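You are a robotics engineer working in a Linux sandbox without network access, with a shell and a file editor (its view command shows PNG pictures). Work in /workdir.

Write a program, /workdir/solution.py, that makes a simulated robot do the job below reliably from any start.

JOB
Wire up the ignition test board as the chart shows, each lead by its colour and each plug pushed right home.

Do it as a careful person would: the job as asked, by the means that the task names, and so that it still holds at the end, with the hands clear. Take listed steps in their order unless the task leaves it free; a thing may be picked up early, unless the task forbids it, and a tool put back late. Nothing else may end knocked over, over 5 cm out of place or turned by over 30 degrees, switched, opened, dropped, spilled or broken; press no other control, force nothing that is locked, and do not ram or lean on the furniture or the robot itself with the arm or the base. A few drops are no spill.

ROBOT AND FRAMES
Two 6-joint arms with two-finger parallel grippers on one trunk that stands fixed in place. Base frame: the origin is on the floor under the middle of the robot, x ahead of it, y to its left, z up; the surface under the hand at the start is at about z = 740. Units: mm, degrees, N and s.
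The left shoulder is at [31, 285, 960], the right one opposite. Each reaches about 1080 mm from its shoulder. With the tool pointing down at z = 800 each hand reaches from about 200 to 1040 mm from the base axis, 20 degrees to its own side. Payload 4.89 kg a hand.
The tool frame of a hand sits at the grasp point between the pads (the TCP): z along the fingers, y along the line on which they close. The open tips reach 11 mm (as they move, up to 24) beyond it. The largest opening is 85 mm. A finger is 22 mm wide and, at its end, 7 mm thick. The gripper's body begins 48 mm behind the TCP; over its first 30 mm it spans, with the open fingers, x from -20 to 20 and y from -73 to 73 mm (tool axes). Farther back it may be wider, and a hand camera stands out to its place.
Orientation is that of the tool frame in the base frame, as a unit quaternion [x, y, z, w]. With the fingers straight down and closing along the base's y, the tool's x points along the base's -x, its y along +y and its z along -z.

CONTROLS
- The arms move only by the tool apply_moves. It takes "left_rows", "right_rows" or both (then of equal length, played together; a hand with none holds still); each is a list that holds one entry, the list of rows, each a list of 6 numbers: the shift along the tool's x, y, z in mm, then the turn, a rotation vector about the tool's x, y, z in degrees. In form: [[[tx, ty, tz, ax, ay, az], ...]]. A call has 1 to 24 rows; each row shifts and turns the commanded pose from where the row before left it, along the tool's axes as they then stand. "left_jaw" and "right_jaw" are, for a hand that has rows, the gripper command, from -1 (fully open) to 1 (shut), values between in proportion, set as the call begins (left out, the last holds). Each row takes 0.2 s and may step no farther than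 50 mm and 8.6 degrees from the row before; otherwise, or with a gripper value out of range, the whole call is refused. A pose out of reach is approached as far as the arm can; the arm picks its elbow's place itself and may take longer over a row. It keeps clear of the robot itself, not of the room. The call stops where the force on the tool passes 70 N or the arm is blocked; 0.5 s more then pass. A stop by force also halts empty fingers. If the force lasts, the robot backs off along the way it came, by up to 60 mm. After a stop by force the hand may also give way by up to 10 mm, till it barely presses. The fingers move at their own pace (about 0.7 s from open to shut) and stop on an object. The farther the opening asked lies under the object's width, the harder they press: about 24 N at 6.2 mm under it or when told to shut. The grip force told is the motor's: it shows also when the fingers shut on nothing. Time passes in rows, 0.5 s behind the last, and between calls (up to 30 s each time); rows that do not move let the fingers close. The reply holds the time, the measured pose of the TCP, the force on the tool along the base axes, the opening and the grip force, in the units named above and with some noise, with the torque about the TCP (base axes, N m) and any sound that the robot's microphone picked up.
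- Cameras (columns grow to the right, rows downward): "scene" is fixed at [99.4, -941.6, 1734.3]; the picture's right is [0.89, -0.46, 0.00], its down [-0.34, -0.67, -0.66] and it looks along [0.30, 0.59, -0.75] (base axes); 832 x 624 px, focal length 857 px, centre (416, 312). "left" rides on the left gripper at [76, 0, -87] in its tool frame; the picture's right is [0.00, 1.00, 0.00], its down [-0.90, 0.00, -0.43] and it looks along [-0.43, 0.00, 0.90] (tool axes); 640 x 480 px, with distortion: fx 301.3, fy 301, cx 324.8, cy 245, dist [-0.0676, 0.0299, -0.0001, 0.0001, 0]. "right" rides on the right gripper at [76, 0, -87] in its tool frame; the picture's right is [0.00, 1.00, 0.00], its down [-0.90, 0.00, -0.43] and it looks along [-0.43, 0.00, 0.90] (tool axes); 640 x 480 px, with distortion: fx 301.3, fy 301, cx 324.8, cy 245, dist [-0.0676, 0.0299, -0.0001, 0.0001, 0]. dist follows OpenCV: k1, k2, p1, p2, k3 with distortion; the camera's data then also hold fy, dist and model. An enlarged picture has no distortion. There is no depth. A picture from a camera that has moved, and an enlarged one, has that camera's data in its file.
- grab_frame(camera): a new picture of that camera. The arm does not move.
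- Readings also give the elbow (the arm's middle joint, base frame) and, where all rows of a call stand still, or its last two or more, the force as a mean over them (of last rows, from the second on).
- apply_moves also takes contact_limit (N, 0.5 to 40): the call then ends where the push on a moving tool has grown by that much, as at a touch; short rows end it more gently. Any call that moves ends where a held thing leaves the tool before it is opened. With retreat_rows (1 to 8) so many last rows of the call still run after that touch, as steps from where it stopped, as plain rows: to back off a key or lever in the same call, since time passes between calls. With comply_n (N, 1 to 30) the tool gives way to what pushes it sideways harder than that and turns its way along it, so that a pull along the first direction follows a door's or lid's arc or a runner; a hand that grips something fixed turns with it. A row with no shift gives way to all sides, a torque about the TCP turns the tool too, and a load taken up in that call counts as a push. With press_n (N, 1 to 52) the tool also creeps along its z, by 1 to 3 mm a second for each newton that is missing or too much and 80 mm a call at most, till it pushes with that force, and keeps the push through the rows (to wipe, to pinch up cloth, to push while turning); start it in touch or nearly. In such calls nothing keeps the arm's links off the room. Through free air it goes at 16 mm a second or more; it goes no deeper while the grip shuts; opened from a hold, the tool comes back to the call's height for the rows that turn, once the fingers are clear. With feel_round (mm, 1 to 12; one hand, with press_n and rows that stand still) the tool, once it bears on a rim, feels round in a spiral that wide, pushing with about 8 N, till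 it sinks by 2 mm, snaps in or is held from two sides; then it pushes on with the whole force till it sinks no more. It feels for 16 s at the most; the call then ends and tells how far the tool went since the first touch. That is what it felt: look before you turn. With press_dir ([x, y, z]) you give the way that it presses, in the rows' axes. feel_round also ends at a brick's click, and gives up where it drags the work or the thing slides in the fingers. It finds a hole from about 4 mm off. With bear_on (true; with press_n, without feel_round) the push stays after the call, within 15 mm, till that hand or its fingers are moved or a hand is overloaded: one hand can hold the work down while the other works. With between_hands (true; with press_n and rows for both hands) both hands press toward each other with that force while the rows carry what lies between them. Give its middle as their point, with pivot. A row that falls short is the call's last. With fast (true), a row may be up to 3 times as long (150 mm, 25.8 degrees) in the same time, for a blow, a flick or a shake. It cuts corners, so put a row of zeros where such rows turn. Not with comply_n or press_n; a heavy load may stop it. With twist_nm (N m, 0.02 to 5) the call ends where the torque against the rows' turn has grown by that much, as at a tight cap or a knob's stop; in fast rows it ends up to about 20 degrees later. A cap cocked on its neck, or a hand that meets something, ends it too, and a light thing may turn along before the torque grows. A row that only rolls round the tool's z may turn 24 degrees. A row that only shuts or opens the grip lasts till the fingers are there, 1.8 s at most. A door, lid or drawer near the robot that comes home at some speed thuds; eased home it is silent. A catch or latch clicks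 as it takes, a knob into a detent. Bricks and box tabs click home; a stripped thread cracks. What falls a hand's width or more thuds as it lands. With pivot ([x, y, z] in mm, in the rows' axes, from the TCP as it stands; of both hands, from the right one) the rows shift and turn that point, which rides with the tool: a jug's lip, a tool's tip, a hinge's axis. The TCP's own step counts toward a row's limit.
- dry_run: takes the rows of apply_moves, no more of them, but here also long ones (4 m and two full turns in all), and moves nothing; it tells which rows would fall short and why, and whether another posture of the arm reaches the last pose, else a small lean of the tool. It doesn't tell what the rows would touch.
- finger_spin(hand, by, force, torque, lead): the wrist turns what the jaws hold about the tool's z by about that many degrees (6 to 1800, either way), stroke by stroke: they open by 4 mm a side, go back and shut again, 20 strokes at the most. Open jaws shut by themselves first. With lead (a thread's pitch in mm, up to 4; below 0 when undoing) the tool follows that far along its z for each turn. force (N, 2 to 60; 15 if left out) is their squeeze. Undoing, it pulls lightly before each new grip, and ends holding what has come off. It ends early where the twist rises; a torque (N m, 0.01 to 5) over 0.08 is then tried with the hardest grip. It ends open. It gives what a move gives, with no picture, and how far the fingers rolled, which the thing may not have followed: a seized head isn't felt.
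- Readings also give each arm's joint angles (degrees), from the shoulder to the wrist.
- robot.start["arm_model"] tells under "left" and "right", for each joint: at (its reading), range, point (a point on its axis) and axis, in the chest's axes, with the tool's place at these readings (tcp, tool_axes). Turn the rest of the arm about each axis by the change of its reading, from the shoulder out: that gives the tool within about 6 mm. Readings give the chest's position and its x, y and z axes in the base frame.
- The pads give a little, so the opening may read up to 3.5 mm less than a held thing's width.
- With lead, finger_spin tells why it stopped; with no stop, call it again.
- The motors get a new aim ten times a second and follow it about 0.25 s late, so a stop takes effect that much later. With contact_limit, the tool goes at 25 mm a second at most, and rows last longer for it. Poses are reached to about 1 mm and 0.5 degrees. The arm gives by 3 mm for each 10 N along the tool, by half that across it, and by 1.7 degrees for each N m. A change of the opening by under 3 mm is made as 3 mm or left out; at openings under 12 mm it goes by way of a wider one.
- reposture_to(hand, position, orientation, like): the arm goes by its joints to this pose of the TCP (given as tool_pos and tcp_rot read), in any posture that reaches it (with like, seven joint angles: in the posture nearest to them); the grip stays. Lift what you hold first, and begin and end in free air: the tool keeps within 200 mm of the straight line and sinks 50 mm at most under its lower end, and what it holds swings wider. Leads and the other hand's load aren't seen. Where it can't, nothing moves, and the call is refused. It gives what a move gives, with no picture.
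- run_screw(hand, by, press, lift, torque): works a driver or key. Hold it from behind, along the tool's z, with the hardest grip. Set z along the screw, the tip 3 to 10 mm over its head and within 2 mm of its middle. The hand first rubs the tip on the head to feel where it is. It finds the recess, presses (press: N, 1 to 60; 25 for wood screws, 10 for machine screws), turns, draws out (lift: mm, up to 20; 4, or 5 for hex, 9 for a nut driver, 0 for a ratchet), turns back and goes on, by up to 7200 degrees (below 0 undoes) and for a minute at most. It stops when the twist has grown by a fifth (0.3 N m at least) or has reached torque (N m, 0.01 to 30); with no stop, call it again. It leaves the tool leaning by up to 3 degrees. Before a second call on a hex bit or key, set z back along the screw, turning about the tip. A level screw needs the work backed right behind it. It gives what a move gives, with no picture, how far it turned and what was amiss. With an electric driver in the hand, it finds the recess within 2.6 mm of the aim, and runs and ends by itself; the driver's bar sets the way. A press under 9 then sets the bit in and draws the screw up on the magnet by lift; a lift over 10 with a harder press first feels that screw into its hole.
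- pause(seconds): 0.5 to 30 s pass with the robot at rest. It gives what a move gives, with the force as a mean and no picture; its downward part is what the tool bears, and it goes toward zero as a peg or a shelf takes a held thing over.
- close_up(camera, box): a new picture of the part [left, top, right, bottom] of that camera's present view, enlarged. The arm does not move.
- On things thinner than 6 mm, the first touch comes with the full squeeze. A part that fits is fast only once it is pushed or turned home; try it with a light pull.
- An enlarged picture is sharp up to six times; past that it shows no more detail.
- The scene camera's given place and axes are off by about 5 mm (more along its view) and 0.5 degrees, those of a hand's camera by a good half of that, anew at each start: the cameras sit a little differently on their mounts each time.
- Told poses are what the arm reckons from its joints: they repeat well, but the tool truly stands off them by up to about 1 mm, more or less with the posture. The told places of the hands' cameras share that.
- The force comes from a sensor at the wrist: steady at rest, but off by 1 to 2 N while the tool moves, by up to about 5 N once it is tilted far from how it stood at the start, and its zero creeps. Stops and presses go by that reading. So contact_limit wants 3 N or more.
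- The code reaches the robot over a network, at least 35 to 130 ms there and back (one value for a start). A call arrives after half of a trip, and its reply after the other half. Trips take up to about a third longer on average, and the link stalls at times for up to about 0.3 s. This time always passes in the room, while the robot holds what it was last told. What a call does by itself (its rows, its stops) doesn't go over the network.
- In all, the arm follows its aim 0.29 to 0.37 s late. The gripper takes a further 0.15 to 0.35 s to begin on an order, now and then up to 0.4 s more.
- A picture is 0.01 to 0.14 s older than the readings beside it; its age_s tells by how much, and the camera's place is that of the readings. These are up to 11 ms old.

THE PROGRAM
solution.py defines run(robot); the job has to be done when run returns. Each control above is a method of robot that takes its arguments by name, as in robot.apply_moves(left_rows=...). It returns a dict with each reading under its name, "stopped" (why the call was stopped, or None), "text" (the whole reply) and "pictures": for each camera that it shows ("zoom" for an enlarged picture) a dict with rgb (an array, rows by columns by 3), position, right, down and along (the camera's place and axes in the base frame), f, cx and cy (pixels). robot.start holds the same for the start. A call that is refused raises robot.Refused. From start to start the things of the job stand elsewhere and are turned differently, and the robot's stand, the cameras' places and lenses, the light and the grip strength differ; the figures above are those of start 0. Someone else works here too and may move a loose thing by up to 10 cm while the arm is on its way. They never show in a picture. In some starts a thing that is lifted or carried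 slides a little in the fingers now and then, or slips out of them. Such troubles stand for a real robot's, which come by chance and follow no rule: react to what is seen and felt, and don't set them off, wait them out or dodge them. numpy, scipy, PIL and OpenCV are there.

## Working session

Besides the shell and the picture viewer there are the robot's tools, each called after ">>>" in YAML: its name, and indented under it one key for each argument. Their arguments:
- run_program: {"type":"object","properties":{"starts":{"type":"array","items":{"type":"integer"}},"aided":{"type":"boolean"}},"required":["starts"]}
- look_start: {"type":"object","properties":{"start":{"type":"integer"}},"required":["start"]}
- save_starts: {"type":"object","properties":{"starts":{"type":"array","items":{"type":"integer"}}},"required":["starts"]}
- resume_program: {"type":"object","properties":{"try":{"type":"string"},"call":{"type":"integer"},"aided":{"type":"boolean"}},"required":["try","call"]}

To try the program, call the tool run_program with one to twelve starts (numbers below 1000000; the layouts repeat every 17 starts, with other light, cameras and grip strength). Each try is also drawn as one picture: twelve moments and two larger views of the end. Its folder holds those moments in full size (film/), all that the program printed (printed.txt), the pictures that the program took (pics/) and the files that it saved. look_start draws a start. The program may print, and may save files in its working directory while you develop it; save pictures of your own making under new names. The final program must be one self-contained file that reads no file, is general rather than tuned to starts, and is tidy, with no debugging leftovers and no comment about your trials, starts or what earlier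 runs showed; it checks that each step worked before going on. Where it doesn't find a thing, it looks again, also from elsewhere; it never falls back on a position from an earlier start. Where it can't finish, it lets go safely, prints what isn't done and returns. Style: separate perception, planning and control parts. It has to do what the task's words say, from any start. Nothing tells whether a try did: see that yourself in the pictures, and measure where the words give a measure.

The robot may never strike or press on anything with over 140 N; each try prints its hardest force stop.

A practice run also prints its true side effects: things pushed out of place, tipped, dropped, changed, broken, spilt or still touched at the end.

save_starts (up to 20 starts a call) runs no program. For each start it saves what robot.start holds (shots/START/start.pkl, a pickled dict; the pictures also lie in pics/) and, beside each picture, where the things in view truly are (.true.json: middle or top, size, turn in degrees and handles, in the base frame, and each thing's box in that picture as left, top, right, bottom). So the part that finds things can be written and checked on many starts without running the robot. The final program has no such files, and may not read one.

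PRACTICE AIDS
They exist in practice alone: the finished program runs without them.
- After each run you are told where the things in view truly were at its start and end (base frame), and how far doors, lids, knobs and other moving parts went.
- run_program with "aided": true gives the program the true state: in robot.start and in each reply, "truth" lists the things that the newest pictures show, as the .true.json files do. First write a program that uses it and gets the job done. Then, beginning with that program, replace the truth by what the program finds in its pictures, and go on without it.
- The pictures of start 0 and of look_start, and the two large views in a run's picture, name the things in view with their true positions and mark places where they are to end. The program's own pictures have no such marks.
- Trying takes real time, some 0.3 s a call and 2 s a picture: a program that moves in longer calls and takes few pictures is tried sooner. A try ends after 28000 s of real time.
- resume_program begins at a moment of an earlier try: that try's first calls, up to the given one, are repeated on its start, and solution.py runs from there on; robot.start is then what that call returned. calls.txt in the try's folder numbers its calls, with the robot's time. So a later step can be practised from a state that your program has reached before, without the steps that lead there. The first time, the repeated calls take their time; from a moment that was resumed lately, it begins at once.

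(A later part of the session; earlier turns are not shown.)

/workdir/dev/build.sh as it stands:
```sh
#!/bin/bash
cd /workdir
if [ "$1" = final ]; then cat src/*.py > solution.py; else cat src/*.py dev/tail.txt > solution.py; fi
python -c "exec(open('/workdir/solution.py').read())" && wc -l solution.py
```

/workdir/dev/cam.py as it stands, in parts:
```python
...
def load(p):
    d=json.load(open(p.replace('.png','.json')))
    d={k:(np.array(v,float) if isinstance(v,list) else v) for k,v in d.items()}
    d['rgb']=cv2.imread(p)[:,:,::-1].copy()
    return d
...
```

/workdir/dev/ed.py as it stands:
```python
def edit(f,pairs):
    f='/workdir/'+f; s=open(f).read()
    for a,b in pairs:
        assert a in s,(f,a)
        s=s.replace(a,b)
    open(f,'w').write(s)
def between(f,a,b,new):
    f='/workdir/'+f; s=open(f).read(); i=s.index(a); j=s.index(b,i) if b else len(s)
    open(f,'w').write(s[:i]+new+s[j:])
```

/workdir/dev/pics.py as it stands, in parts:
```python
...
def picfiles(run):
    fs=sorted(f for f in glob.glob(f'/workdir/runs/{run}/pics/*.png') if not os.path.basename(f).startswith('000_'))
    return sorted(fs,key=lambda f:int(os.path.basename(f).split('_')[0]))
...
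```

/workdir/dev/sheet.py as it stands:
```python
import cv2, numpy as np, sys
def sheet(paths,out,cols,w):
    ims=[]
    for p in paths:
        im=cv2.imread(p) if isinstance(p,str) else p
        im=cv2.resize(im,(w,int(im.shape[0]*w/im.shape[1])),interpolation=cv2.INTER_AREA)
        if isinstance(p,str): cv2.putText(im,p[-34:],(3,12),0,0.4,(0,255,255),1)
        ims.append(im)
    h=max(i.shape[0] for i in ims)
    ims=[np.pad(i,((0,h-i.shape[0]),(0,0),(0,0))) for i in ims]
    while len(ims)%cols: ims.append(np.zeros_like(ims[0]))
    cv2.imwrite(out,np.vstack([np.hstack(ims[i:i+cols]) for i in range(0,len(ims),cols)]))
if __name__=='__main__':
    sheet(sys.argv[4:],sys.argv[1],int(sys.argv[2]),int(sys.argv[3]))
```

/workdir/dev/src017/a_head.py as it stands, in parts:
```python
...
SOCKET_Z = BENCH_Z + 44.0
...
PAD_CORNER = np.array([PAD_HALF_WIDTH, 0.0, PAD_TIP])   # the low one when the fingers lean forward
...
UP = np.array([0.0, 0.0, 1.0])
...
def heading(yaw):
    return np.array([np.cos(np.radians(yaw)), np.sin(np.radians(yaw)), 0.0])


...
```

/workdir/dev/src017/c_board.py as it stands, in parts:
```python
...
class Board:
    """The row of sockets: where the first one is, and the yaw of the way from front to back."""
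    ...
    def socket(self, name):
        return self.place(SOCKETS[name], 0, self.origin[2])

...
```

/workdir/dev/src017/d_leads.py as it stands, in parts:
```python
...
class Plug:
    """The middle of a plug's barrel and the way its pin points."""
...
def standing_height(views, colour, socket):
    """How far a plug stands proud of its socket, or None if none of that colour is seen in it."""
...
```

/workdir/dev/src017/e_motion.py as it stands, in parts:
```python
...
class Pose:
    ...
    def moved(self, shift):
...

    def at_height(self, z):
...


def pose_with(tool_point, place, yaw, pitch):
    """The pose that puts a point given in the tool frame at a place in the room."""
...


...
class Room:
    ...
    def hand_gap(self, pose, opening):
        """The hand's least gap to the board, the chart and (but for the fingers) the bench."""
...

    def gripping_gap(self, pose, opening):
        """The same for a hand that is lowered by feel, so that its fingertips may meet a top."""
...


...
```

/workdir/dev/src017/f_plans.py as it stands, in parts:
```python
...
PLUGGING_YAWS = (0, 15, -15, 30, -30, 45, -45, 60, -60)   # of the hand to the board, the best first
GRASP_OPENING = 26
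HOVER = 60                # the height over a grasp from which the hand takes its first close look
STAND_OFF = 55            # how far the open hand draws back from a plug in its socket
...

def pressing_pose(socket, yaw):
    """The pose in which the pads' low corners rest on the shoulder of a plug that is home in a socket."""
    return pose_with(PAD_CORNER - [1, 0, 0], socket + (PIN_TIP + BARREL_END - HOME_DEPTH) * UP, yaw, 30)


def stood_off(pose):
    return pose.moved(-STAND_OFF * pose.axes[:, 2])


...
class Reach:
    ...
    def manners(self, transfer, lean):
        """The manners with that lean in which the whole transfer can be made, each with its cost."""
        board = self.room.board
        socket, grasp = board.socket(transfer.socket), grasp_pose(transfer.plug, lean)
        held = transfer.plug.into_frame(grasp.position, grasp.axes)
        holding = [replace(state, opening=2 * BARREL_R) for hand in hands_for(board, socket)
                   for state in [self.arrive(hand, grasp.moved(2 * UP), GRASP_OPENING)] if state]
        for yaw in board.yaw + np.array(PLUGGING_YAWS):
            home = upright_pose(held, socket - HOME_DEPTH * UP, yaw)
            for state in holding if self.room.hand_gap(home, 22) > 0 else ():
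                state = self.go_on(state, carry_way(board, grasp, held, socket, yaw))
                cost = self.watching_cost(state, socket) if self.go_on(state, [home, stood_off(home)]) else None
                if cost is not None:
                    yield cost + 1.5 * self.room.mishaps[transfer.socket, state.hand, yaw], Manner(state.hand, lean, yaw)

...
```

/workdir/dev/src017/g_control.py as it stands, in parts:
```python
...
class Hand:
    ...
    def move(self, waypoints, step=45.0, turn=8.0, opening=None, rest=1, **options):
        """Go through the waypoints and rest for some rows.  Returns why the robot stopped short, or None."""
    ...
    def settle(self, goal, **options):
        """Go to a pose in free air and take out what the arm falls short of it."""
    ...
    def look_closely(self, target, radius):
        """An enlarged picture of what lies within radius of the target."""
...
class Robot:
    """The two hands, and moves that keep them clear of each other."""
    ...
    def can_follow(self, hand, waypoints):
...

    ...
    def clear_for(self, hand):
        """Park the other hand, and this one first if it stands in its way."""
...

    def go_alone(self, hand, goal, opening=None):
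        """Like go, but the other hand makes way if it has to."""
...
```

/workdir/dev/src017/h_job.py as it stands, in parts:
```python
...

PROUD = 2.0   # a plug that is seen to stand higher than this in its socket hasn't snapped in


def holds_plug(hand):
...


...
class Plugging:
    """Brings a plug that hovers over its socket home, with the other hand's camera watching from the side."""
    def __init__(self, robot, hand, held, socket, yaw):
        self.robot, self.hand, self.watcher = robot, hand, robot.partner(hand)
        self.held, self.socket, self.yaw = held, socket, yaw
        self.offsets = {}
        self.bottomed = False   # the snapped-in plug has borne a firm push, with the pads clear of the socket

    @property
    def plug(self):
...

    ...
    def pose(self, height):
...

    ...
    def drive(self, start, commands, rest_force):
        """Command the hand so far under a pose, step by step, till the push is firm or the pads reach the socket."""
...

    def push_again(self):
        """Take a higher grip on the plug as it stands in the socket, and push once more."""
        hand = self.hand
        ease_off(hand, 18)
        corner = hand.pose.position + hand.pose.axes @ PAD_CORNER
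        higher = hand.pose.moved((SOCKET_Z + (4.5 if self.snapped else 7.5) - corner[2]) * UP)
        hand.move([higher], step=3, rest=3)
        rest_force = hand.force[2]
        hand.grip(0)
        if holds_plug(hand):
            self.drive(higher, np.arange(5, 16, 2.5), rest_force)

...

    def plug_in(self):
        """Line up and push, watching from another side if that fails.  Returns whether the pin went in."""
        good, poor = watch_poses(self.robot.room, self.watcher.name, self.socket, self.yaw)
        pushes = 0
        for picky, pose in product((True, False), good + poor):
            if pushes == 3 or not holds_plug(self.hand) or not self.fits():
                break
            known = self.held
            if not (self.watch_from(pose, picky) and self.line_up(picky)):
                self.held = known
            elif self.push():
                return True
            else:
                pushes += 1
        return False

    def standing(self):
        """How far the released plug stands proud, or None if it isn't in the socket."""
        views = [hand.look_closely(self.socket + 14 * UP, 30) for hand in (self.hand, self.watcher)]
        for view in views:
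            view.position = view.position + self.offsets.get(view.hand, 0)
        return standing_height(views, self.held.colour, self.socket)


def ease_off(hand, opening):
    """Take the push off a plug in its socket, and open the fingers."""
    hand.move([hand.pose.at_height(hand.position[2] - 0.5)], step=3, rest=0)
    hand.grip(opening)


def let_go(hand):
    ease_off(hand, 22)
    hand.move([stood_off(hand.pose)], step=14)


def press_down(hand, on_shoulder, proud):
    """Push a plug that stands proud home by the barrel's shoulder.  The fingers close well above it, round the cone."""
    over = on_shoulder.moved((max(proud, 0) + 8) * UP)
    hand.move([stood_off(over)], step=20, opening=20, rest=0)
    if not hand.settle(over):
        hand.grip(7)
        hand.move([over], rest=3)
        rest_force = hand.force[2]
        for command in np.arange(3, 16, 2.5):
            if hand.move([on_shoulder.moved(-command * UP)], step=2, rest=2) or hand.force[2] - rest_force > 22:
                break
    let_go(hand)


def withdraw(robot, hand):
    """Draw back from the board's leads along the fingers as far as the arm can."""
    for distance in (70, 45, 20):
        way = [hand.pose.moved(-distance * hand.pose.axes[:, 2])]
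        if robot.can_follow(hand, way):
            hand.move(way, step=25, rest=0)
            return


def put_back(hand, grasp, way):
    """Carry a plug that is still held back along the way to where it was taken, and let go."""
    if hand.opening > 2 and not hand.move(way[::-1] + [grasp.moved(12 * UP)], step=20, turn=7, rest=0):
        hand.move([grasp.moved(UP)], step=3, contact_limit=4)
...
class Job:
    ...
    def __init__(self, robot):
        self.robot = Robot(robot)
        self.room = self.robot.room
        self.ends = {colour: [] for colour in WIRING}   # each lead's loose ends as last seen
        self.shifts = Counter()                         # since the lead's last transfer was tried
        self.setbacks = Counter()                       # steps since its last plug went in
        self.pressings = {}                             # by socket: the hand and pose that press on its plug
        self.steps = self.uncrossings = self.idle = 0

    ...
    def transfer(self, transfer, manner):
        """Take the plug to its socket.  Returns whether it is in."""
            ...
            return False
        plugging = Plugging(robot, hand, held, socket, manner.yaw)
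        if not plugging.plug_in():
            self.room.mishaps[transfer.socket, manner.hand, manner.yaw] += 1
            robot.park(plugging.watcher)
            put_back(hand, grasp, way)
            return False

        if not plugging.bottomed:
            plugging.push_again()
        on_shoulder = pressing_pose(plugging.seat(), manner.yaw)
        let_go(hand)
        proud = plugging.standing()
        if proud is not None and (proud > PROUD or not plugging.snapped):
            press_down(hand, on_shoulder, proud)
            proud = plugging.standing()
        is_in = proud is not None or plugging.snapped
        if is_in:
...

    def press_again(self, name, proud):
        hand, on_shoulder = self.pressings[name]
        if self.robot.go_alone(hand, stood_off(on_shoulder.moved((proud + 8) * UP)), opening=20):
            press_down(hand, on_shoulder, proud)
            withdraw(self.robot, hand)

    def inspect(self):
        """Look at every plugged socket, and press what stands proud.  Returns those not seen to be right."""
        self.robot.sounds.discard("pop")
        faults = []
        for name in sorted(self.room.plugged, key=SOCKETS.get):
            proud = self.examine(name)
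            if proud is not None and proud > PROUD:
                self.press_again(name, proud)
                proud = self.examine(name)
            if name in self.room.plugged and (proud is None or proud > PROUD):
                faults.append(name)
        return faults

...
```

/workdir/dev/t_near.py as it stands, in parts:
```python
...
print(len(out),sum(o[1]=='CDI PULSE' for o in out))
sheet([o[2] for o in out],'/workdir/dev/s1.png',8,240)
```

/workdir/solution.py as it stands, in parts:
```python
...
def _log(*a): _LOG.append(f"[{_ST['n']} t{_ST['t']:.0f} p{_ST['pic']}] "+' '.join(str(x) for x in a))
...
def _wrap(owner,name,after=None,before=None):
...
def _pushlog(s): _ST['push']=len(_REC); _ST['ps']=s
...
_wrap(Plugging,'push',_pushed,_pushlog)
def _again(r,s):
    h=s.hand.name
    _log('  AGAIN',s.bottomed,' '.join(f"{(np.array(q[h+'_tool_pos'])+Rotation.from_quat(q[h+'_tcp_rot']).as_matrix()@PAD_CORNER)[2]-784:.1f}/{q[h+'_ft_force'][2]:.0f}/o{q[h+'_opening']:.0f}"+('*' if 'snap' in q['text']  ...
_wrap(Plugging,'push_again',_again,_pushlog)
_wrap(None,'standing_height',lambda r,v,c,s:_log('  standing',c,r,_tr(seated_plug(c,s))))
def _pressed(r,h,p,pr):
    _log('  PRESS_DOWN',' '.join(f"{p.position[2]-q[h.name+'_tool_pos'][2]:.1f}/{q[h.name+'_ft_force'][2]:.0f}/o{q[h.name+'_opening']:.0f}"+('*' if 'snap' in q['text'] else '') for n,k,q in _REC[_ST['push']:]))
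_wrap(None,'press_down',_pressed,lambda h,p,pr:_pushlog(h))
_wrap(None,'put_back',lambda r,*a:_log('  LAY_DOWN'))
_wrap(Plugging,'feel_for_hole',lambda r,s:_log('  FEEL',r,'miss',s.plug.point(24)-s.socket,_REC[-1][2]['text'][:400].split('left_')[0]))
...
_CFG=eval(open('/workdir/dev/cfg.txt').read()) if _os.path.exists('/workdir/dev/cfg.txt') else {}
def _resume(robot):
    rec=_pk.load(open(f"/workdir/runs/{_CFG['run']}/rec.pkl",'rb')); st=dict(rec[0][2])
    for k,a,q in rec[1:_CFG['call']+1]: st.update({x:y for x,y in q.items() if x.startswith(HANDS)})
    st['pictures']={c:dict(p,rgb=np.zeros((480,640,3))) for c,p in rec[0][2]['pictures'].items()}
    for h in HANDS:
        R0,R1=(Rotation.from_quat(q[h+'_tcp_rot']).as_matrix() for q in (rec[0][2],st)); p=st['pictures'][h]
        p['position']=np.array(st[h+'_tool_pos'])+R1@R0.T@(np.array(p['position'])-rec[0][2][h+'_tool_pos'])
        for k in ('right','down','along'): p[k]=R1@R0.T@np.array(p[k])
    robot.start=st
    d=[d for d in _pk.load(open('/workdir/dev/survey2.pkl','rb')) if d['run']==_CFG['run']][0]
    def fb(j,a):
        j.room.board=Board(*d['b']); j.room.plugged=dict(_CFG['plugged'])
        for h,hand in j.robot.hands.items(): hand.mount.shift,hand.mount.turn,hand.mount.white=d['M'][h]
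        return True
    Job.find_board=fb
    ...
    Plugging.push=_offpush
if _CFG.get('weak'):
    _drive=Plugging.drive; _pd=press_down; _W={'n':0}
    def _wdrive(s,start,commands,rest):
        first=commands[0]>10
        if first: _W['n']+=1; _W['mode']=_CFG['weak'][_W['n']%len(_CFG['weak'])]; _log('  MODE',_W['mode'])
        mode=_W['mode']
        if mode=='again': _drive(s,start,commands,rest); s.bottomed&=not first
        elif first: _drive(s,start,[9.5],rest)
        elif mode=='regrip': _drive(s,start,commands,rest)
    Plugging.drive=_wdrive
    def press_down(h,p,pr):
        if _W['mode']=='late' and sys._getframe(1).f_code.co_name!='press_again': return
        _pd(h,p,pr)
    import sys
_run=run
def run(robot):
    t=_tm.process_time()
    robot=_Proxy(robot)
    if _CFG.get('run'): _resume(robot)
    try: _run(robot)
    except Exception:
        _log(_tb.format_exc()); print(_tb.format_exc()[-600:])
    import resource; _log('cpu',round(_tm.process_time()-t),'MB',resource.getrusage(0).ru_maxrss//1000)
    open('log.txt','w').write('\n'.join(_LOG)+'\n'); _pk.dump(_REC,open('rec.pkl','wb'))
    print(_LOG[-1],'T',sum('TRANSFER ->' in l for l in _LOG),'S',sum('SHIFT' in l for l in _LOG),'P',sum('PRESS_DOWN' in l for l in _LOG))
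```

```bash
cd /workdir && cat > /tmp/e1.py <<'EOF'
import sys; sys.path.insert(0,'/workdir/dev')
from ed import *
f='src/h_job.py'
edit(f,[
("""PROUD = 2.0   # a plug that is seen to stand higher than this in its socket hasn't snapped in
""","""FLUSH = 0.4      # a plug that is home isn't seen to stand higher than this by both cameras together
PROUD = 2.0      # nor higher than this by one camera alone
UNSNAPPED = 4.5  # how high a plug stands that has only been set into its socket
"""),
("""        self.bottomed = False   # the snapped-in plug has borne a firm push, with the pads clear of the socket
""","""        self.bottomed = False   # the snapped-in plug has borne a firm push, with the pads clear of the socket
        self.hold = hand.pose   # where the hand stood as it last held the plug
"""),
])
between(f,"    def push_again(self):","    def plug_in(self):","")
between(f,"def ease_off(hand, opening):","def withdraw(robot, hand):","")
edit(f,[
("""        return standing_height(views, self.held.colour, self.socket)
""",'''        return standing_height(views, self.held.colour, self.socket)

    def let_go(self):
        """Take the push off the plug, open the fingers and draw back along them."""
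        hand = self.hand
        if holds_plug(hand):
            self.hold = replace(hand.pose, position=hand.position)
        hand.move([hand.pose.at_height(hand.position[2] - 0.5)], step=3, rest=0)
        hand.grip(RELEASE_OPENING)
        hand.move([stood_off(hand.pose)], step=14)

    def regrip_pose(self, proud):
        """The last hold, at a height from which the pads stay clear of the socket till the plug is home."""
        corner = self.hold.position + self.hold.axes @ PAD_CORNER
        return self.hold.moved((SOCKET_Z + 4 + np.clip(proud, 0.5, 5) - corner[2]) * UP)

    def take_again(self, grip):
        """Come in along the fingers and grip the plug.  Returns the upward force at rest, or None if it isn't held."""
        hand = self.hand
        if hand.move([stood_off(grip)], step=14, opening=RELEASE_OPENING, rest=0) or hand.settle(grip):
            return None
        hand.move([grip], rest=3)
        rest_force = hand.force[2]
        hand.grip(0)
        return rest_force if holds_plug(hand) else None

    def push_again(self, proud):
        if proud > PROUD:
            self.robot.sounds.discard("snap")
        grip = self.regrip_pose(proud)
        rest_force = self.take_again(grip)
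        if rest_force is not None:
            self.drive(grip, np.arange(5, 16, 2.5), rest_force)
        self.let_go()

    def loosen(self, proud):
        """Draw the plug out of its snap and leave it standing, so that a wire caught under it can spring away."""
        grip = self.regrip_pose(proud)
        if self.take_again(grip) is not None:
            self.bottomed = False
            for lift in np.arange(3, 10, 1.5):
                if self.hand.move([grip.moved(lift * UP)], step=2, rest=2) or self.hand.position[2] > grip.position[2] + 3:
                    break
        self.let_go()

    def secure(self):
        """Let go, and push again till the plug is both felt and seen to be home.  Returns whether it is in the socket."""
        self.let_go()
        for _ in range(3):
            proud = self.standing()
            if proud is None and not self.snapped:
                return False
            proud = proud or 0.0
            if self.bottomed and proud < FLUSH:
                break
            if self.bottomed:
                self.loosen(proud)
                proud = UNSNAPPED
            self.push_again(proud)
        return True
'''),
("""        self.pressings = {}                             # by socket: the hand and pose that press on its plug
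""","""        self.pluggings = {}                             # by socket: how its plug was put in
"""),
])
between(f,"        if not plugging.bottomed:\n","        withdraw(robot, hand)\n        robot.clear_for(hand)","""        is_in = plugging.secure()
        if is_in:
            self.room.plugged[transfer.socket] = colour
            self.pluggings[transfer.socket] = plugging
            self.ends[colour] = [end for end in self.ends[colour] if end.plug is not transfer.plug]
""")
between(f,"    def press_again(self, name, proud):","    def inspect(self):",'''    def press_again(self, plugging, proud):
        """Go back to a plug that stands proud and push it home, if there is still room for the hand."""
        hand, grip = plugging.hand, plugging.regrip_pose(proud)
        if self.robot.go_alone(hand, stood_off(grip), opening=RELEASE_OPENING) and self.robot.can_follow(hand, [grip]):
            plugging.push_again(proud)
            withdraw(self.robot, hand)

''')
edit(f,[("self.press_again(name, proud)","self.press_again(self.pluggings[name], proud)")])
f='src/f_plans.py'
between(f,"def pressing_pose(socket, yaw):","def stood_off(pose):","")
edit(f,[("GRASP_OPENING = 26\n","GRASP_OPENING, RELEASE_OPENING = 26, 22\n"),("self.room.hand_gap(home, 22)","self.room.hand_gap(home, RELEASE_OPENING)")])

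f='dev/tail.txt'
edit(f,[("def _again(r,s):","def _again(r,s,pr):"),("_wrap(Plugging,'push_again',_again,_pushlog)","_wrap(Plugging,'push_again',_again,lambda s,p:_pushlog(s))\n_wrap(Plugging,'loosen',lambda r,s,p:(_log('  LOOSEN'),_again(r,s,p)),lambda s,p:_pushlog(s))"),
("sum('PRESS_DOWN' in l for l in _LOG)","sum('AGAIN' in l for l in _LOG)")])
between(f,"def _pressed(r,h,p,pr):","_wrap(None,'put_back'","")
between(f,"if _CFG.get('weak'):","_run=run","""if _CFG.get('weak'):
    _drive=Plugging.drive; _secure=Plugging.secure; _W={'n':0}
    def _wdrive(s,start,commands,rest):
        first=commands[0]>10
        if first: _W['n']+=1; _W['mode']=_CFG['weak'][_W['n']%len(_CFG['weak'])]; _log('  MODE',_W['mode'])
        mode=_W['mode']
        if not first or mode in ('loosen','none'): _drive(s,start,commands,rest)
        elif mode=='again': _drive(s,start,commands,rest); s.bottomed=False
        else: _drive(s,start,[9.5],rest)
    def _wsecure(s):
        if _W['mode']=='late': s.let_go(); s.standing(); return True
        if _W['mode']=='loosen':
            st=s.standing; seq=[1.0]
            s.standing=lambda:(st(),seq.pop())[1] if seq else st()
        return _secure(s)
    Plugging.drive=_wdrive; Plugging.secure=_wsecure
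if _CFG.get('test'):
    def run(robot):
        rec=_pk.load(open(f"/workdir/runs/{_CFG['run']}/rec.pkl",'rb'))
        R=Robot(robot); h=R.hands[_CFG['test'][0]]; q=rec[_CFG['test'][1]][2]
        p=Plugging(R,h,Plug('blue',np.zeros(3),UP),np.array(_CFG['test'][2]),0)
        p.hold=replace(h.pose,position=np.array(q[h.name+'_tool_pos'])); R.sounds.add('snap')
        def tr():
            for hh in R.hands.values():
                hh.look_closely(p.socket+10*UP,30)
            _log('TRUTH',[(t['name'],t['centre']) for t in _ST['truth'] if 'plug' in t['name']])
        tr()
        for _ in range(2):
            p.loosen(1.25); tr(); p.push_again(4.5); tr()
""")
edit(f,[("    d=[d for d in _pk.load","    if _CFG.get('test'): return\n    d=[d for d in _pk.load")])
EOF
python /tmp/e1.py && echo "{'run':'017_start34','call':297,'test':['left',292,[582.1,84.5,784.0]]}" > dev/cfg.txt && dev/build.sh && sed -n 286,302p runs/017_start34/calls.txt | cut -c1-150; ls runs/017_start34
```

```text
2194 solution.py
286 397.9 s apply_moves
287 399.1 s apply_moves
288 400.8 s apply_moves
289 402.2 s apply_moves
290 403.6 s apply_moves
291 405.1 s apply_moves
292 406.5 s apply_moves
293 407.9 s apply_moves
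294 409.2 s apply_moves
295 410.8 s apply_moves
296 410.9 s close_up
297 410.9 s close_up
298 412.2 s apply_moves
299 416.6 s apply_moves
300 419.5 s apply_moves
301 419.6 s grab_frame
302 421.4 s apply_moves
calls.txt
film
film.png
log.txt
pics
printed.txt
rec.pkl
solution.py
```

>>> resume_program:
  try: "017_start34"
  call: 297
  aided: true

```text
start 34: the program ran to its end; ended at 476 s after 58 calls; force stops 0; side effects: none; picture: runs/018_start34/film.png
truly, at the start (base frame, mm): yellow lead middle [470.0, 137.0, 742.0]; yellow plug middle [470.0, 298.0, 746.0], turned 180.0 degrees; yellow plug middle [469.0, -22.0, 746.0], turned 180.0 degrees; black lead middle [412.0, 112.0, 742.0]; black plug middle [420.0, 271.0, 746.0], turned 177.0 degrees; black plug middle [404.0, -48.0, 746.0], turned 177.0 degrees; blue lead middle [359.0, 60.0, 742.0]; blue plug middle [378.0, 218.0, 746.0], turned 173.0 degrees; blue plug middle [340.0, -99.0, 746.0], turned 173.0 degrees; green lead middle [447.0, -297.0, 742.0]; green plug middle [466.0, -138.0, 746.0], turned 173.0 degrees; green plug middle [428.0, -456.0, 746.0], turned 173.0 degrees; red lead middle [396.0, -298.0, 742.0]; red plug middle [416.0, -139.0, 746.0], turned 173.0 degrees; red plug middle [375.0, -456.0, 746.0], turned 173.0 degrees; wiring chart middle [818.0, -119.0, 873.0], turned -94.0 degrees
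truly, at the end (base frame, mm): yellow lead middle [470.0, 138.0, 742.0]; yellow plug middle [470.0, 298.0, 746.0], turned 179.0 degrees; yellow plug middle [469.0, -22.0, 746.0], turned 89.0 degrees; black lead middle [577.0, 97.0, 811.0]; black plug middle [581.0, 11.0, 796.0], turned 19.0 degrees; black plug middle [581.0, 125.0, 791.0], turned -179.0 degrees; blue lead middle [536.0, 153.0, 795.0]; blue plug middle [412.0, 210.0, 746.0], turned 73.0 degrees; blue plug middle [582.0, 85.0, 794.0], turned 167.0 degrees; green lead middle [447.0, -297.0, 742.0]; green plug middle [467.0, -138.0, 746.0], turned 173.0 degrees; green plug middle [428.0, -456.0, 746.0], turned -7.0 degrees; red lead middle [580.0, -268.0, 826.0]; red plug middle [581.0, -355.0, 796.0], turned 13.0 degrees; red plug middle [581.0, -250.0, 791.0], turned -178.0 degrees; wiring chart middle [818.0, -119.0, 873.0], turned -94.0 degrees
[58 t476 p10] cpu 0 MB 125 T 0 S 0 P 4
```

```bash
cd /workdir && cut -c1-330 runs/018_start34/log.txt; ls runs/018_start34/pics | tail -12; cat dev/pics.py
```

```text
[2 t0 p2] TRUTH [('yellow plug', [470.0, 298.0, 746.0]), ('yellow plug', [469.0, -22.0, 746.0]), ('black plug', [581.0, 11.0, 796.0]), ('black plug', [581.0, 125.0, 791.0]), ('blue plug', [412.0, 210.0, 746.0]), ('blue plug', [581.0, 85.0, 793.0]), ('green plug', [467.0, -138.0, 746.0]), ('green plug', [428.0, -456.0, 746.0]), (
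[13 t425 p2]   LOOSEN
[13 t425 p2]   AGAIN False 43.5/0/o22 5.0/1/o22 5.9/1/o22 5.2/1/o22 5.2/1/o22 5.2/1/o12 6.3/-6/o12 9.8/1/o12 9.7/3/o12 8.6/1/o22 47.9/1/o22 F [1.6 2.  0.6]
[15 t425 p4] TRUTH [('yellow plug', [470.0, 298.0, 746.0]), ('yellow plug', [469.0, -22.0, 746.0]), ('black plug', [581.0, 11.0, 796.0]), ('black plug', [581.0, 125.0, 791.0]), ('blue plug', [412.0, 210.0, 746.0]), ('blue plug', [582.0, 85.0, 798.0]), ('green plug', [467.0, -138.0, 746.0]), ('green plug', [428.0, -456.0, 746.0])
[29 t445 p4]   AGAIN False 46.5/1/o22 7.9/1/o22 9.5/1/o22 8.1/1/o22 8.2/1/o22 8.1/1/o12 6.7/10/o12 6.0/13/o12 3.7/13/o12 3.4/18/o12 2.9/23/o12 3.1/5/o12 3.4/1/o22 39.5/1/o22 F [2.1 2.2 0.8]
[31 t445 p6] TRUTH [('yellow plug', [470.0, 298.0, 746.0]), ('yellow plug', [469.0, -22.0, 746.0]), ('black plug', [581.0, 11.0, 796.0]), ('black plug', [581.0, 125.0, 791.0]), ('blue plug', [412.0, 210.0, 746.0]), ('blue plug', [581.0, 85.0, 793.0]), ('green plug', [467.0, -138.0, 746.0]), ('green plug', [428.0, -456.0, 746.0])
[42 t459 p6]   LOOSEN
[42 t459 p6]   AGAIN False 42.5/1/o22 4.6/1/o22 4.7/1/o22 5.8/1/o22 5.8/1/o22 5.6/1/o12 6.9/-7/o12 10.3/1/o12 10.3/2/o12 10.2/1/o22 48.4/1/o22 F [1.9 1.8 0.7]
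[44 t459 p8] TRUTH [('yellow plug', [470.0, 298.0, 746.0]), ('yellow plug', [469.0, -22.0, 746.0]), ('black plug', [581.0, 11.0, 796.0]), ('black plug', [581.0, 125.0, 791.0]), ('blue plug', [412.0, 211.0, 746.0]), ('blue plug', [582.0, 85.0, 798.0]), ('green plug', [467.0, -138.0, 746.0]), ('green plug', [428.0, -456.0, 746.0])
[56 t476 p8]   AGAIN False 47.5/1/o22 8.7/2/o22 8.9/2/o22 8.9/2/o12 7.4/8/o12 6.5/12/o12 5.2/16/o12 4.3/18/o12 2.6/21/o12 2.7/3/o12 2.6/2/o22 40.6/1/o22 F [1.7 1.9 0.9]
[58 t476 p10] TRUTH [('yellow plug', [470.0, 298.0, 746.0]), ('yellow plug', [469.0, -22.0, 746.0]), ('black plug', [581.0, 11.0, 796.0]), ('black plug', [581.0, 125.0, 791.0]), ('blue plug', [412.0, 210.0, 746.0]), ('blue plug', [582.0, 85.0, 794.0]), ('green plug', [467.0, -138.0, 746.0]), ('green plug', [428.0, -456.0, 746.0]
[58 t476 p10] cpu 0 MB 125
367_zoom.json
367_zoom.png
368_zoom.json
368_zoom.png
380_zoom.json
380_zoom.png
381_zoom.json
381_zoom.png
395_zoom.json
395_zoom.png
396_zoom.json
396_zoom.png
import sys,glob,pickle,os
sys.path.insert(0,'/workdir/dev')
from sheet import sheet
def picfiles(run):
    fs=sorted(f for f in glob.glob(f'/workdir/runs/{run}/pics/*.png') if not os.path.basename(f).startswith('000_'))
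    return sorted(fs,key=lambda f:int(os.path.basename(f).split('_')[0]))
if __name__=='__main__':
    fs=picfiles(sys.argv[1]); sheet([fs[int(p)-1] for p in sys.argv[4:]],'/workdir/dev/s1.png',int(sys.argv[2]),int(sys.argv[3]))
```

```bash
cd /workdir && ls runs/018_start34/pics/*.png | wc -l; python - <<'EOF'
import sys; sys.path.insert(0,'/workdir/dev')
from pics import *
fs=picfiles('018_start34')[-10:]
sheet(fs[:6],'/workdir/dev/s1.png',2,560)
EOF
```

```text
11
```

View /workdir/dev/s1.png

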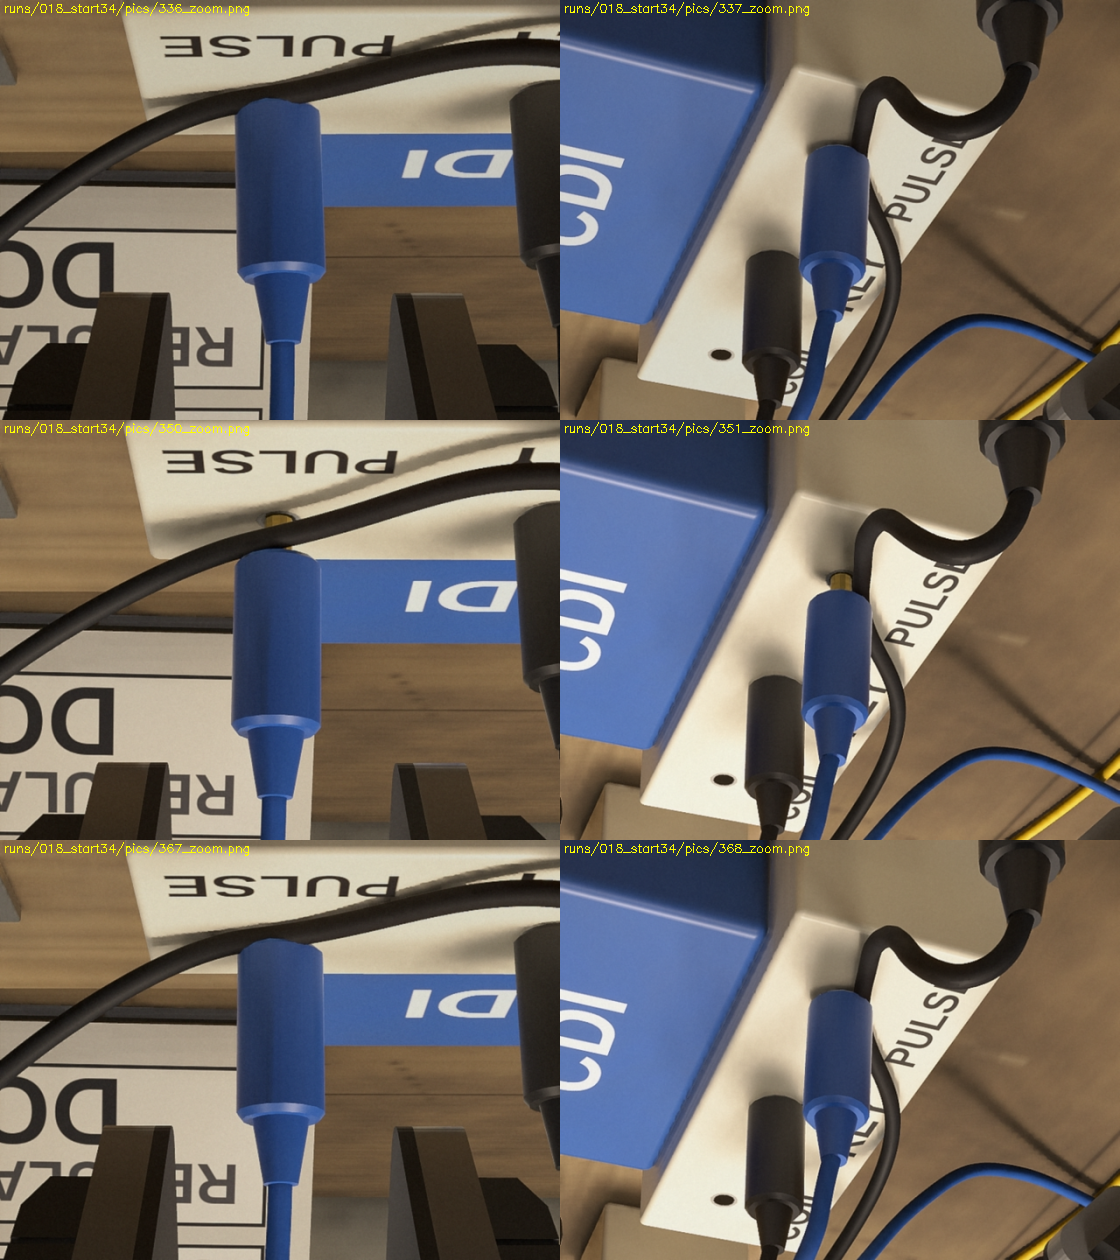

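```bash
cd /workdir && cat > /tmp/e2.py <<'EOF'
import sys; sys.path.insert(0,'/workdir/dev')
from ed import *
f='src/h_job.py'
between(f,"    def loosen(self, proud):","def withdraw(robot, hand):",'''    def loosen(self, proud):
        """Draw the plug out of its snap and leave it standing in the hole."""
        grip = self.regrip_pose(proud)
        if self.take_again(grip) is not None:
            self.bottomed = False
            for lift in np.arange(3, 10, 1.5):
                if self.hand.move([grip.moved(lift * UP)], step=2, rest=2) or self.hand.position[2] > grip.position[2] + 3:
                    break
        self.let_go()

    def comb(self, stroke):
        """With a pad on each side of the loosened plug, sweep a wire out from under its barrel."""
        hand, forward = self.hand, heading(self.hold.yaw)
        corner = self.hold.position + self.hold.axes @ PAD_CORNER
        beside = self.hold.moved(((self.socket - corner) @ forward - 0.25 * stroke) * forward + (SOCKET_Z + 2 - corner[2]) * UP)
        over, swept = beside.moved(16 * UP), beside.moved(1.25 * stroke * forward)
        if self.robot.room.gripping_gap(swept, RELEASE_OPENING) > 0:
            if not hand.settle(over):
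                hand.move([beside, swept], step=3, contact_limit=10)
            hand.move([hand.pose.moved(16 * UP)], step=4)
            hand.move([stood_off(self.hold)], step=14)

    def secure(self):
        """Let go, and push again till the plug is both felt and seen to be home.  Returns whether it is in the socket."""
        self.let_go()
        strokes = [-12, 12]
        for _ in range(4):
            proud = self.standing()
            if proud is None and not self.snapped:
                return False
            proud = proud or 0.0
            if self.bottomed:
                if proud < FLUSH or not strokes:
                    break
                self.loosen(proud)
                self.comb(strokes.pop(0))
                proud = UNSNAPPED
            self.push_again(proud)
        return True


''')
edit('dev/tail.txt',[("""        for _ in range(2):
            p.loosen(1.25); tr(); p.push_again(4.5); tr()
""","""        R.room.board=Board(*_CFG['board'])
        p.loosen(1.25); tr(); p.comb(-12); tr(); p.push_again(4.5); tr()
"""),("if 'plug' in t['name']])","if 'blue plug' in t['name']])"),
("_wrap(None,'put_back'","_wrap(Plugging,'comb',lambda r,s,p:(_log('  COMB',p),_again(r,s,p)),lambda s,p:_pushlog(s))\n_wrap(None,'put_back'")])
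EOF
python /tmp/e2.py; grep "board" runs/017_start34/log.txt | cut -c1-200; grep -n "class Board" -A28 src/c_board.py
```

```text
[24 t30 p12] board True Board(origin=array([581.3, 248.9, 784. ]), yaw=np.float64(0.07845375015694447)) [(array([-0.4,  7.4,  1. ]), array([ 0.2,  0.1, -0.3])), (array([-1.2,  3.6,  1.9]), array([-0.1
6:class Board:
7-    """The row of sockets: where the first one is, and the yaw of the way from front to back."""
8-    origin: np.ndarray
9-    yaw: float
10-
11-    @cached_property
12-    def axes(self):
13-        """Columns: along the row, from front to back, up."""
14-        return np.column_stack([heading(self.yaw - 90), heading(self.yaw), UP])
15-
16-    def place(self, along, back, z):
17-        return np.r_[(self.origin + self.axes @ [along, back, 0])[:2], z]
18-
19-    def socket(self, name):
20-        return self.place(SOCKETS[name], 0, self.origin[2])
21-
22-    def local(self, points):
23-        return (points - self.origin) @ self.axes
24-
25-
26-def spot_holes(view):
27-    """Places at socket height that look like a small dark hole in a bright face."""
28-    grid = level_grid(np.r_[view.position[:2], SOCKET_Z], 380, 450, 1.0)
29-    picture = view.rgb.mean(2)
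30-    grey = np.nan_to_num(np.vstack([view.sample(picture, strip) for strip in np.array_split(grid, 8)]))
31-    smooth = cv2.GaussianBlur(grey, (0, 0), 1.0)
32-    rings = np.zeros((19, 19), np.uint8)
33-    for radius, angle in product((6, 8.5), np.arange(12) * np.pi / 6):
34-        rings[9 + round(radius * np.cos(angle)), 9 + round(radius * np.sin(angle))] = 1
```

```bash
cd /workdir && echo "{'run':'017_start34','call':297,'test':['left',292,[581.5,83.9,784.0]],'board':(np.array([581.3,248.9,784.]),0.078)}" > dev/cfg.txt && dev/build.sh
```

```text
2209 solution.py
```

>>> resume_program:
  try: "017_start34"
  call: 297
  aided: true

```text
start 34: the program ran to its end; ended at 452 s after 36 calls; force stops 0; side effects: none; picture: runs/019_start34/film.png
truly, at the start (base frame, mm): yellow lead middle [470.0, 137.0, 742.0]; yellow plug middle [470.0, 298.0, 746.0], turned 180.0 degrees; yellow plug middle [469.0, -22.0, 746.0], turned 180.0 degrees; black lead middle [412.0, 112.0, 742.0]; black plug middle [420.0, 271.0, 746.0], turned 177.0 degrees; black plug middle [404.0, -48.0, 746.0], turned 177.0 degrees; blue lead middle [359.0, 60.0, 742.0]; blue plug middle [378.0, 218.0, 746.0], turned 173.0 degrees; blue plug middle [340.0, -99.0, 746.0], turned 173.0 degrees; green lead middle [447.0, -297.0, 742.0]; green plug middle [466.0, -138.0, 746.0], turned 173.0 degrees; green plug middle [428.0, -456.0, 746.0], turned 173.0 degrees; red lead middle [396.0, -298.0, 742.0]; red plug middle [416.0, -139.0, 746.0], turned 173.0 degrees; red plug middle [375.0, -456.0, 746.0], turned 173.0 degrees; wiring chart middle [818.0, -119.0, 873.0], turned -94.0 degrees
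truly, at the end (base frame, mm): yellow lead middle [470.0, 138.0, 742.0]; yellow plug middle [470.0, 298.0, 746.0], turned 178.0 degrees; yellow plug middle [469.0, -22.0, 746.0], turned 4.0 degrees; black lead middle [575.0, 99.0, 815.0]; black plug middle [581.0, 11.0, 797.0], turned 20.0 degrees; black plug middle [581.0, 125.0, 791.0], turned -179.0 degrees; blue lead middle [536.0, 154.0, 796.0]; blue plug middle [412.0, 211.0, 746.0], turned 74.0 degrees; blue plug middle [581.0, 85.0, 791.0], turned 176.0 degrees; green lead middle [447.0, -297.0, 742.0]; green plug middle [467.0, -138.0, 746.0], turned 173.0 degrees; green plug middle [428.0, -456.0, 746.0], turned -7.0 degrees; red lead middle [580.0, -268.0, 826.0]; red plug middle [581.0, -355.0, 796.0], turned 13.0 degrees; red plug middle [581.0, -250.0, 791.0], turned -178.0 degrees; wiring chart middle [818.0, -119.0, 873.0], turned -94.0 degrees
[36 t452 p8] cpu 0 MB 125 T 0 S 0 P 3
```

```bash
cd /workdir && cut -c1-330 runs/019_start34/log.txt; python - <<'EOF'
import sys; sys.path.insert(0,'/workdir/dev')
from pics import *
fs=picfiles('019_start34')[-6:]
sheet(fs[:6],'/workdir/dev/s1.png',2,480)
EOF
```

```text
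[2 t0 p2] TRUTH [('blue plug', [412.0, 210.0, 746.0]), ('blue plug', [581.0, 85.0, 793.0])]
[13 t425 p2]   LOOSEN
[13 t425 p2]   AGAIN False 42.9/0/o22 5.7/1/o22 4.5/1/o22 5.8/0/o22 5.8/1/o22 5.8/1/o12 6.9/-6/o12 10.4/1/o12 10.4/2/o12 10.3/0/o22 48.7/0/o22 F [1.8 2.1 0.5]
[15 t425 p4] TRUTH [('blue plug', [412.0, 210.0, 746.0]), ('blue plug', [582.0, 85.0, 798.0])]
[19 t434 p4]   COMB -12
[19 t434 p4]   AGAIN False 18.0/1/o22 2.8/1/o22 18.4/0/o22 49.3/0/o22 F [2.3 1.9 0.3]
[21 t434 p6] TRUTH [('blue plug', [412.0, 211.0, 746.0]), ('blue plug', [582.0, 85.0, 798.0])]
[34 t452 p6]   AGAIN False 47.2/1/o22 9.6/1/o22 8.6/1/o22 8.6/1/o22 8.6/1/o12 7.1/9/o12 6.5/13/o12 5.2/17/o12 1.5/14/o12 1.4/18/o12 1.4/5/o12 0.7/1/o22 38.7/1/o22 F [2.  2.1 0.6]
[36 t452 p8] TRUTH [('blue plug', [412.0, 211.0, 746.0]), ('blue plug', [581.0, 85.0, 791.0])]
[36 t452 p8] cpu 0 MB 125
```

View /workdir/dev/s1.png

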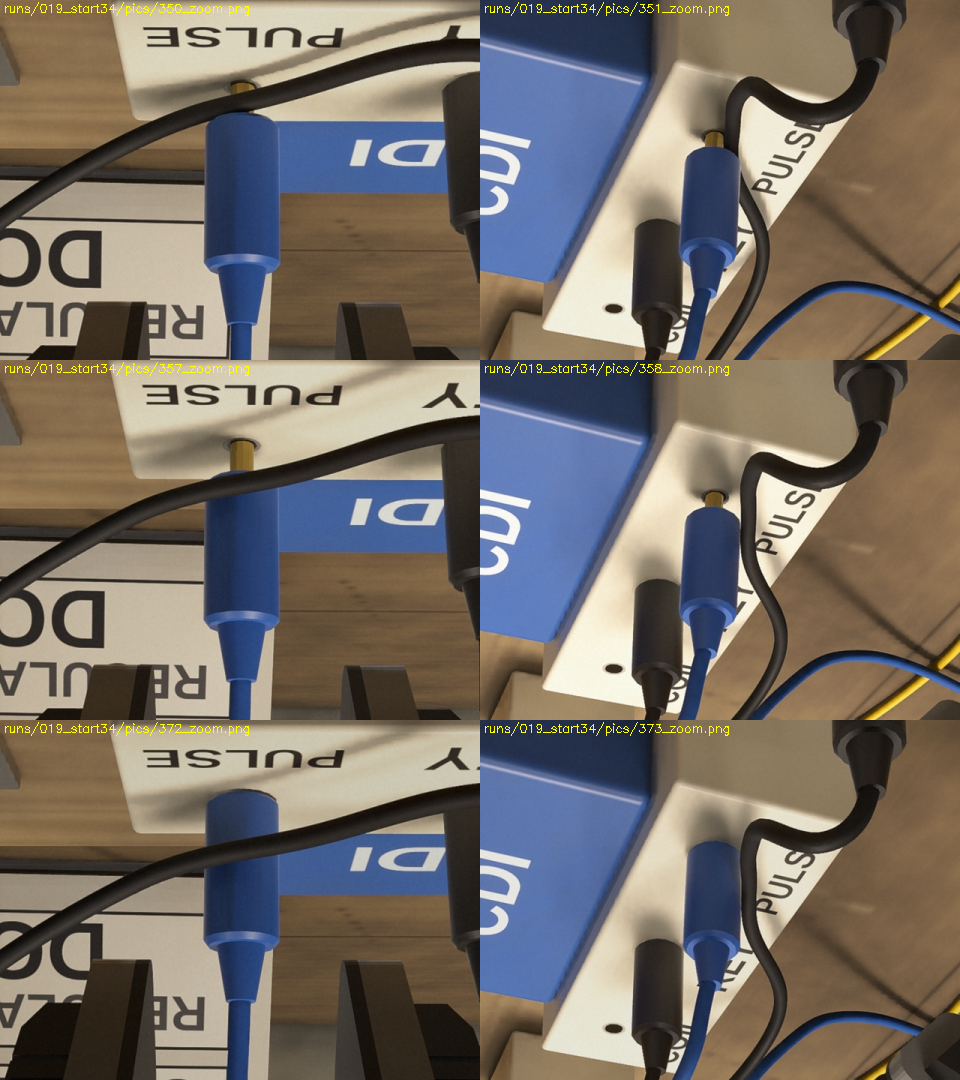

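```bash
cd /workdir && cat > /tmp/e3.py <<'EOF'
import sys; sys.path.insert(0,'/workdir/dev')
from ed import *
f='src/h_job.py'
edit(f,[
("""FLUSH = 0.4      # a plug that is home isn't seen to stand higher than this by both cameras together
PROUD = 2.0      # nor higher than this by one camera alone
UNSNAPPED = 4.5  # how high a plug stands that has only been set into its socket
""","""FLUSH = 0.4   # a plug that is home isn't seen to stand higher than this by both cameras together
PROUD = 2.0   # nor higher than this by one camera alone
"""),
("""        if proud > PROUD:
            self.robot.sounds.discard("snap")
""",""),
("np.clip(proud, 0.5, 5)","np.clip(proud, 0.5, 8)"),
])
between(f,"    def loosen(self, proud):","def withdraw(robot, hand):",'''    def push_home(self):
        """Push the released plug again if it hasn't bottomed.  Returns how far it stands proud then, or None."""
        proud = self.standing()
        for _ in range(2):
            if self.bottomed or (proud is None and not self.snapped):
                break
            self.push_again(proud or 0.0)
            proud = self.standing()
        return proud

    def loosen(self, proud):
        """Draw the plug out of its snap and leave it standing in the hole."""
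        hand, grip = self.hand, self.regrip_pose(proud)
        if self.take_again(grip) is not None:
            self.bottomed = False
            for lift in np.arange(3, 10, 1.5):
                if hand.move([grip.moved(lift * UP)], step=2, rest=2) or hand.position[2] > grip.position[2] + 3:
                    break
            hand.move([grip.moved(4 * UP)], step=2, rest=2)
        self.let_go()

    def comb(self, stroke):
        """With a pad on each side of the loosened plug, sweep so far forward of it to take a wire from under its barrel."""
        hand, forward = self.hand, heading(self.hold.yaw)
        middle = pose_with(PAD_CORNER, np.r_[self.socket[:2], SOCKET_Z + 2], self.hold.yaw, self.hold.pitch)
        start, end = middle.moved(-0.25 * stroke * forward), middle.moved(stroke * forward)
        if all(self.robot.room.gripping_gap(pose, RELEASE_OPENING) > 0 for pose in (start, end)):
            if not hand.settle(start.moved(16 * UP)):
                hand.move([start, end], step=3, contact_limit=10)
            hand.move([hand.pose.moved(16 * UP)], step=4)
            hand.move([stood_off(self.hold)], step=14)

    def secure(self):
        """Let go, and see that the plug is home.  Returns whether it is in the socket.

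        One that has bottomed and still stands proud sits on a wire."""
        self.let_go()
        proud = self.push_home()
        for stroke in (-12, 12):
            if self.bottomed and proud is not None and proud > FLUSH:
                self.loosen(proud)
                self.comb(stroke)
                proud = self.push_home()
        return proud is not None or self.snapped


''')
f='dev/tail.txt'
edit(f,[("""        if _W['mode']=='loosen':
            st=s.standing; seq=[1.0]
            s.standing=lambda:(st(),seq.pop())[1] if seq else st()
""","""        if _W['mode'].startswith('loosen'):
            st=s.standing; seq=[0.5]*int(_W['mode'][-1])
            s.standing=lambda:(st(),seq.pop())[1] if seq and s.bottomed else st()
"""),("mode in ('loosen','none')","mode in ('loosen1','loosen2','none')"),
("p.loosen(1.25); tr(); p.comb(-12); tr(); p.push_again(4.5); tr()","p.loosen(1.25); tr(); p.comb(-12); tr(); p.push_again(5); tr()")])
EOF
python /tmp/e3.py; echo "{'weak':['again','regrip','loosen1','late','loosen2']}" > dev/cfg.txt; dev/build.sh; grep -n "push_again" src/h_job.py
```

```text
2211 solution.py
228:    def push_again(self, proud):
241:            self.push_again(proud or 0.0)
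558:            plugging.push_again(proud)
```

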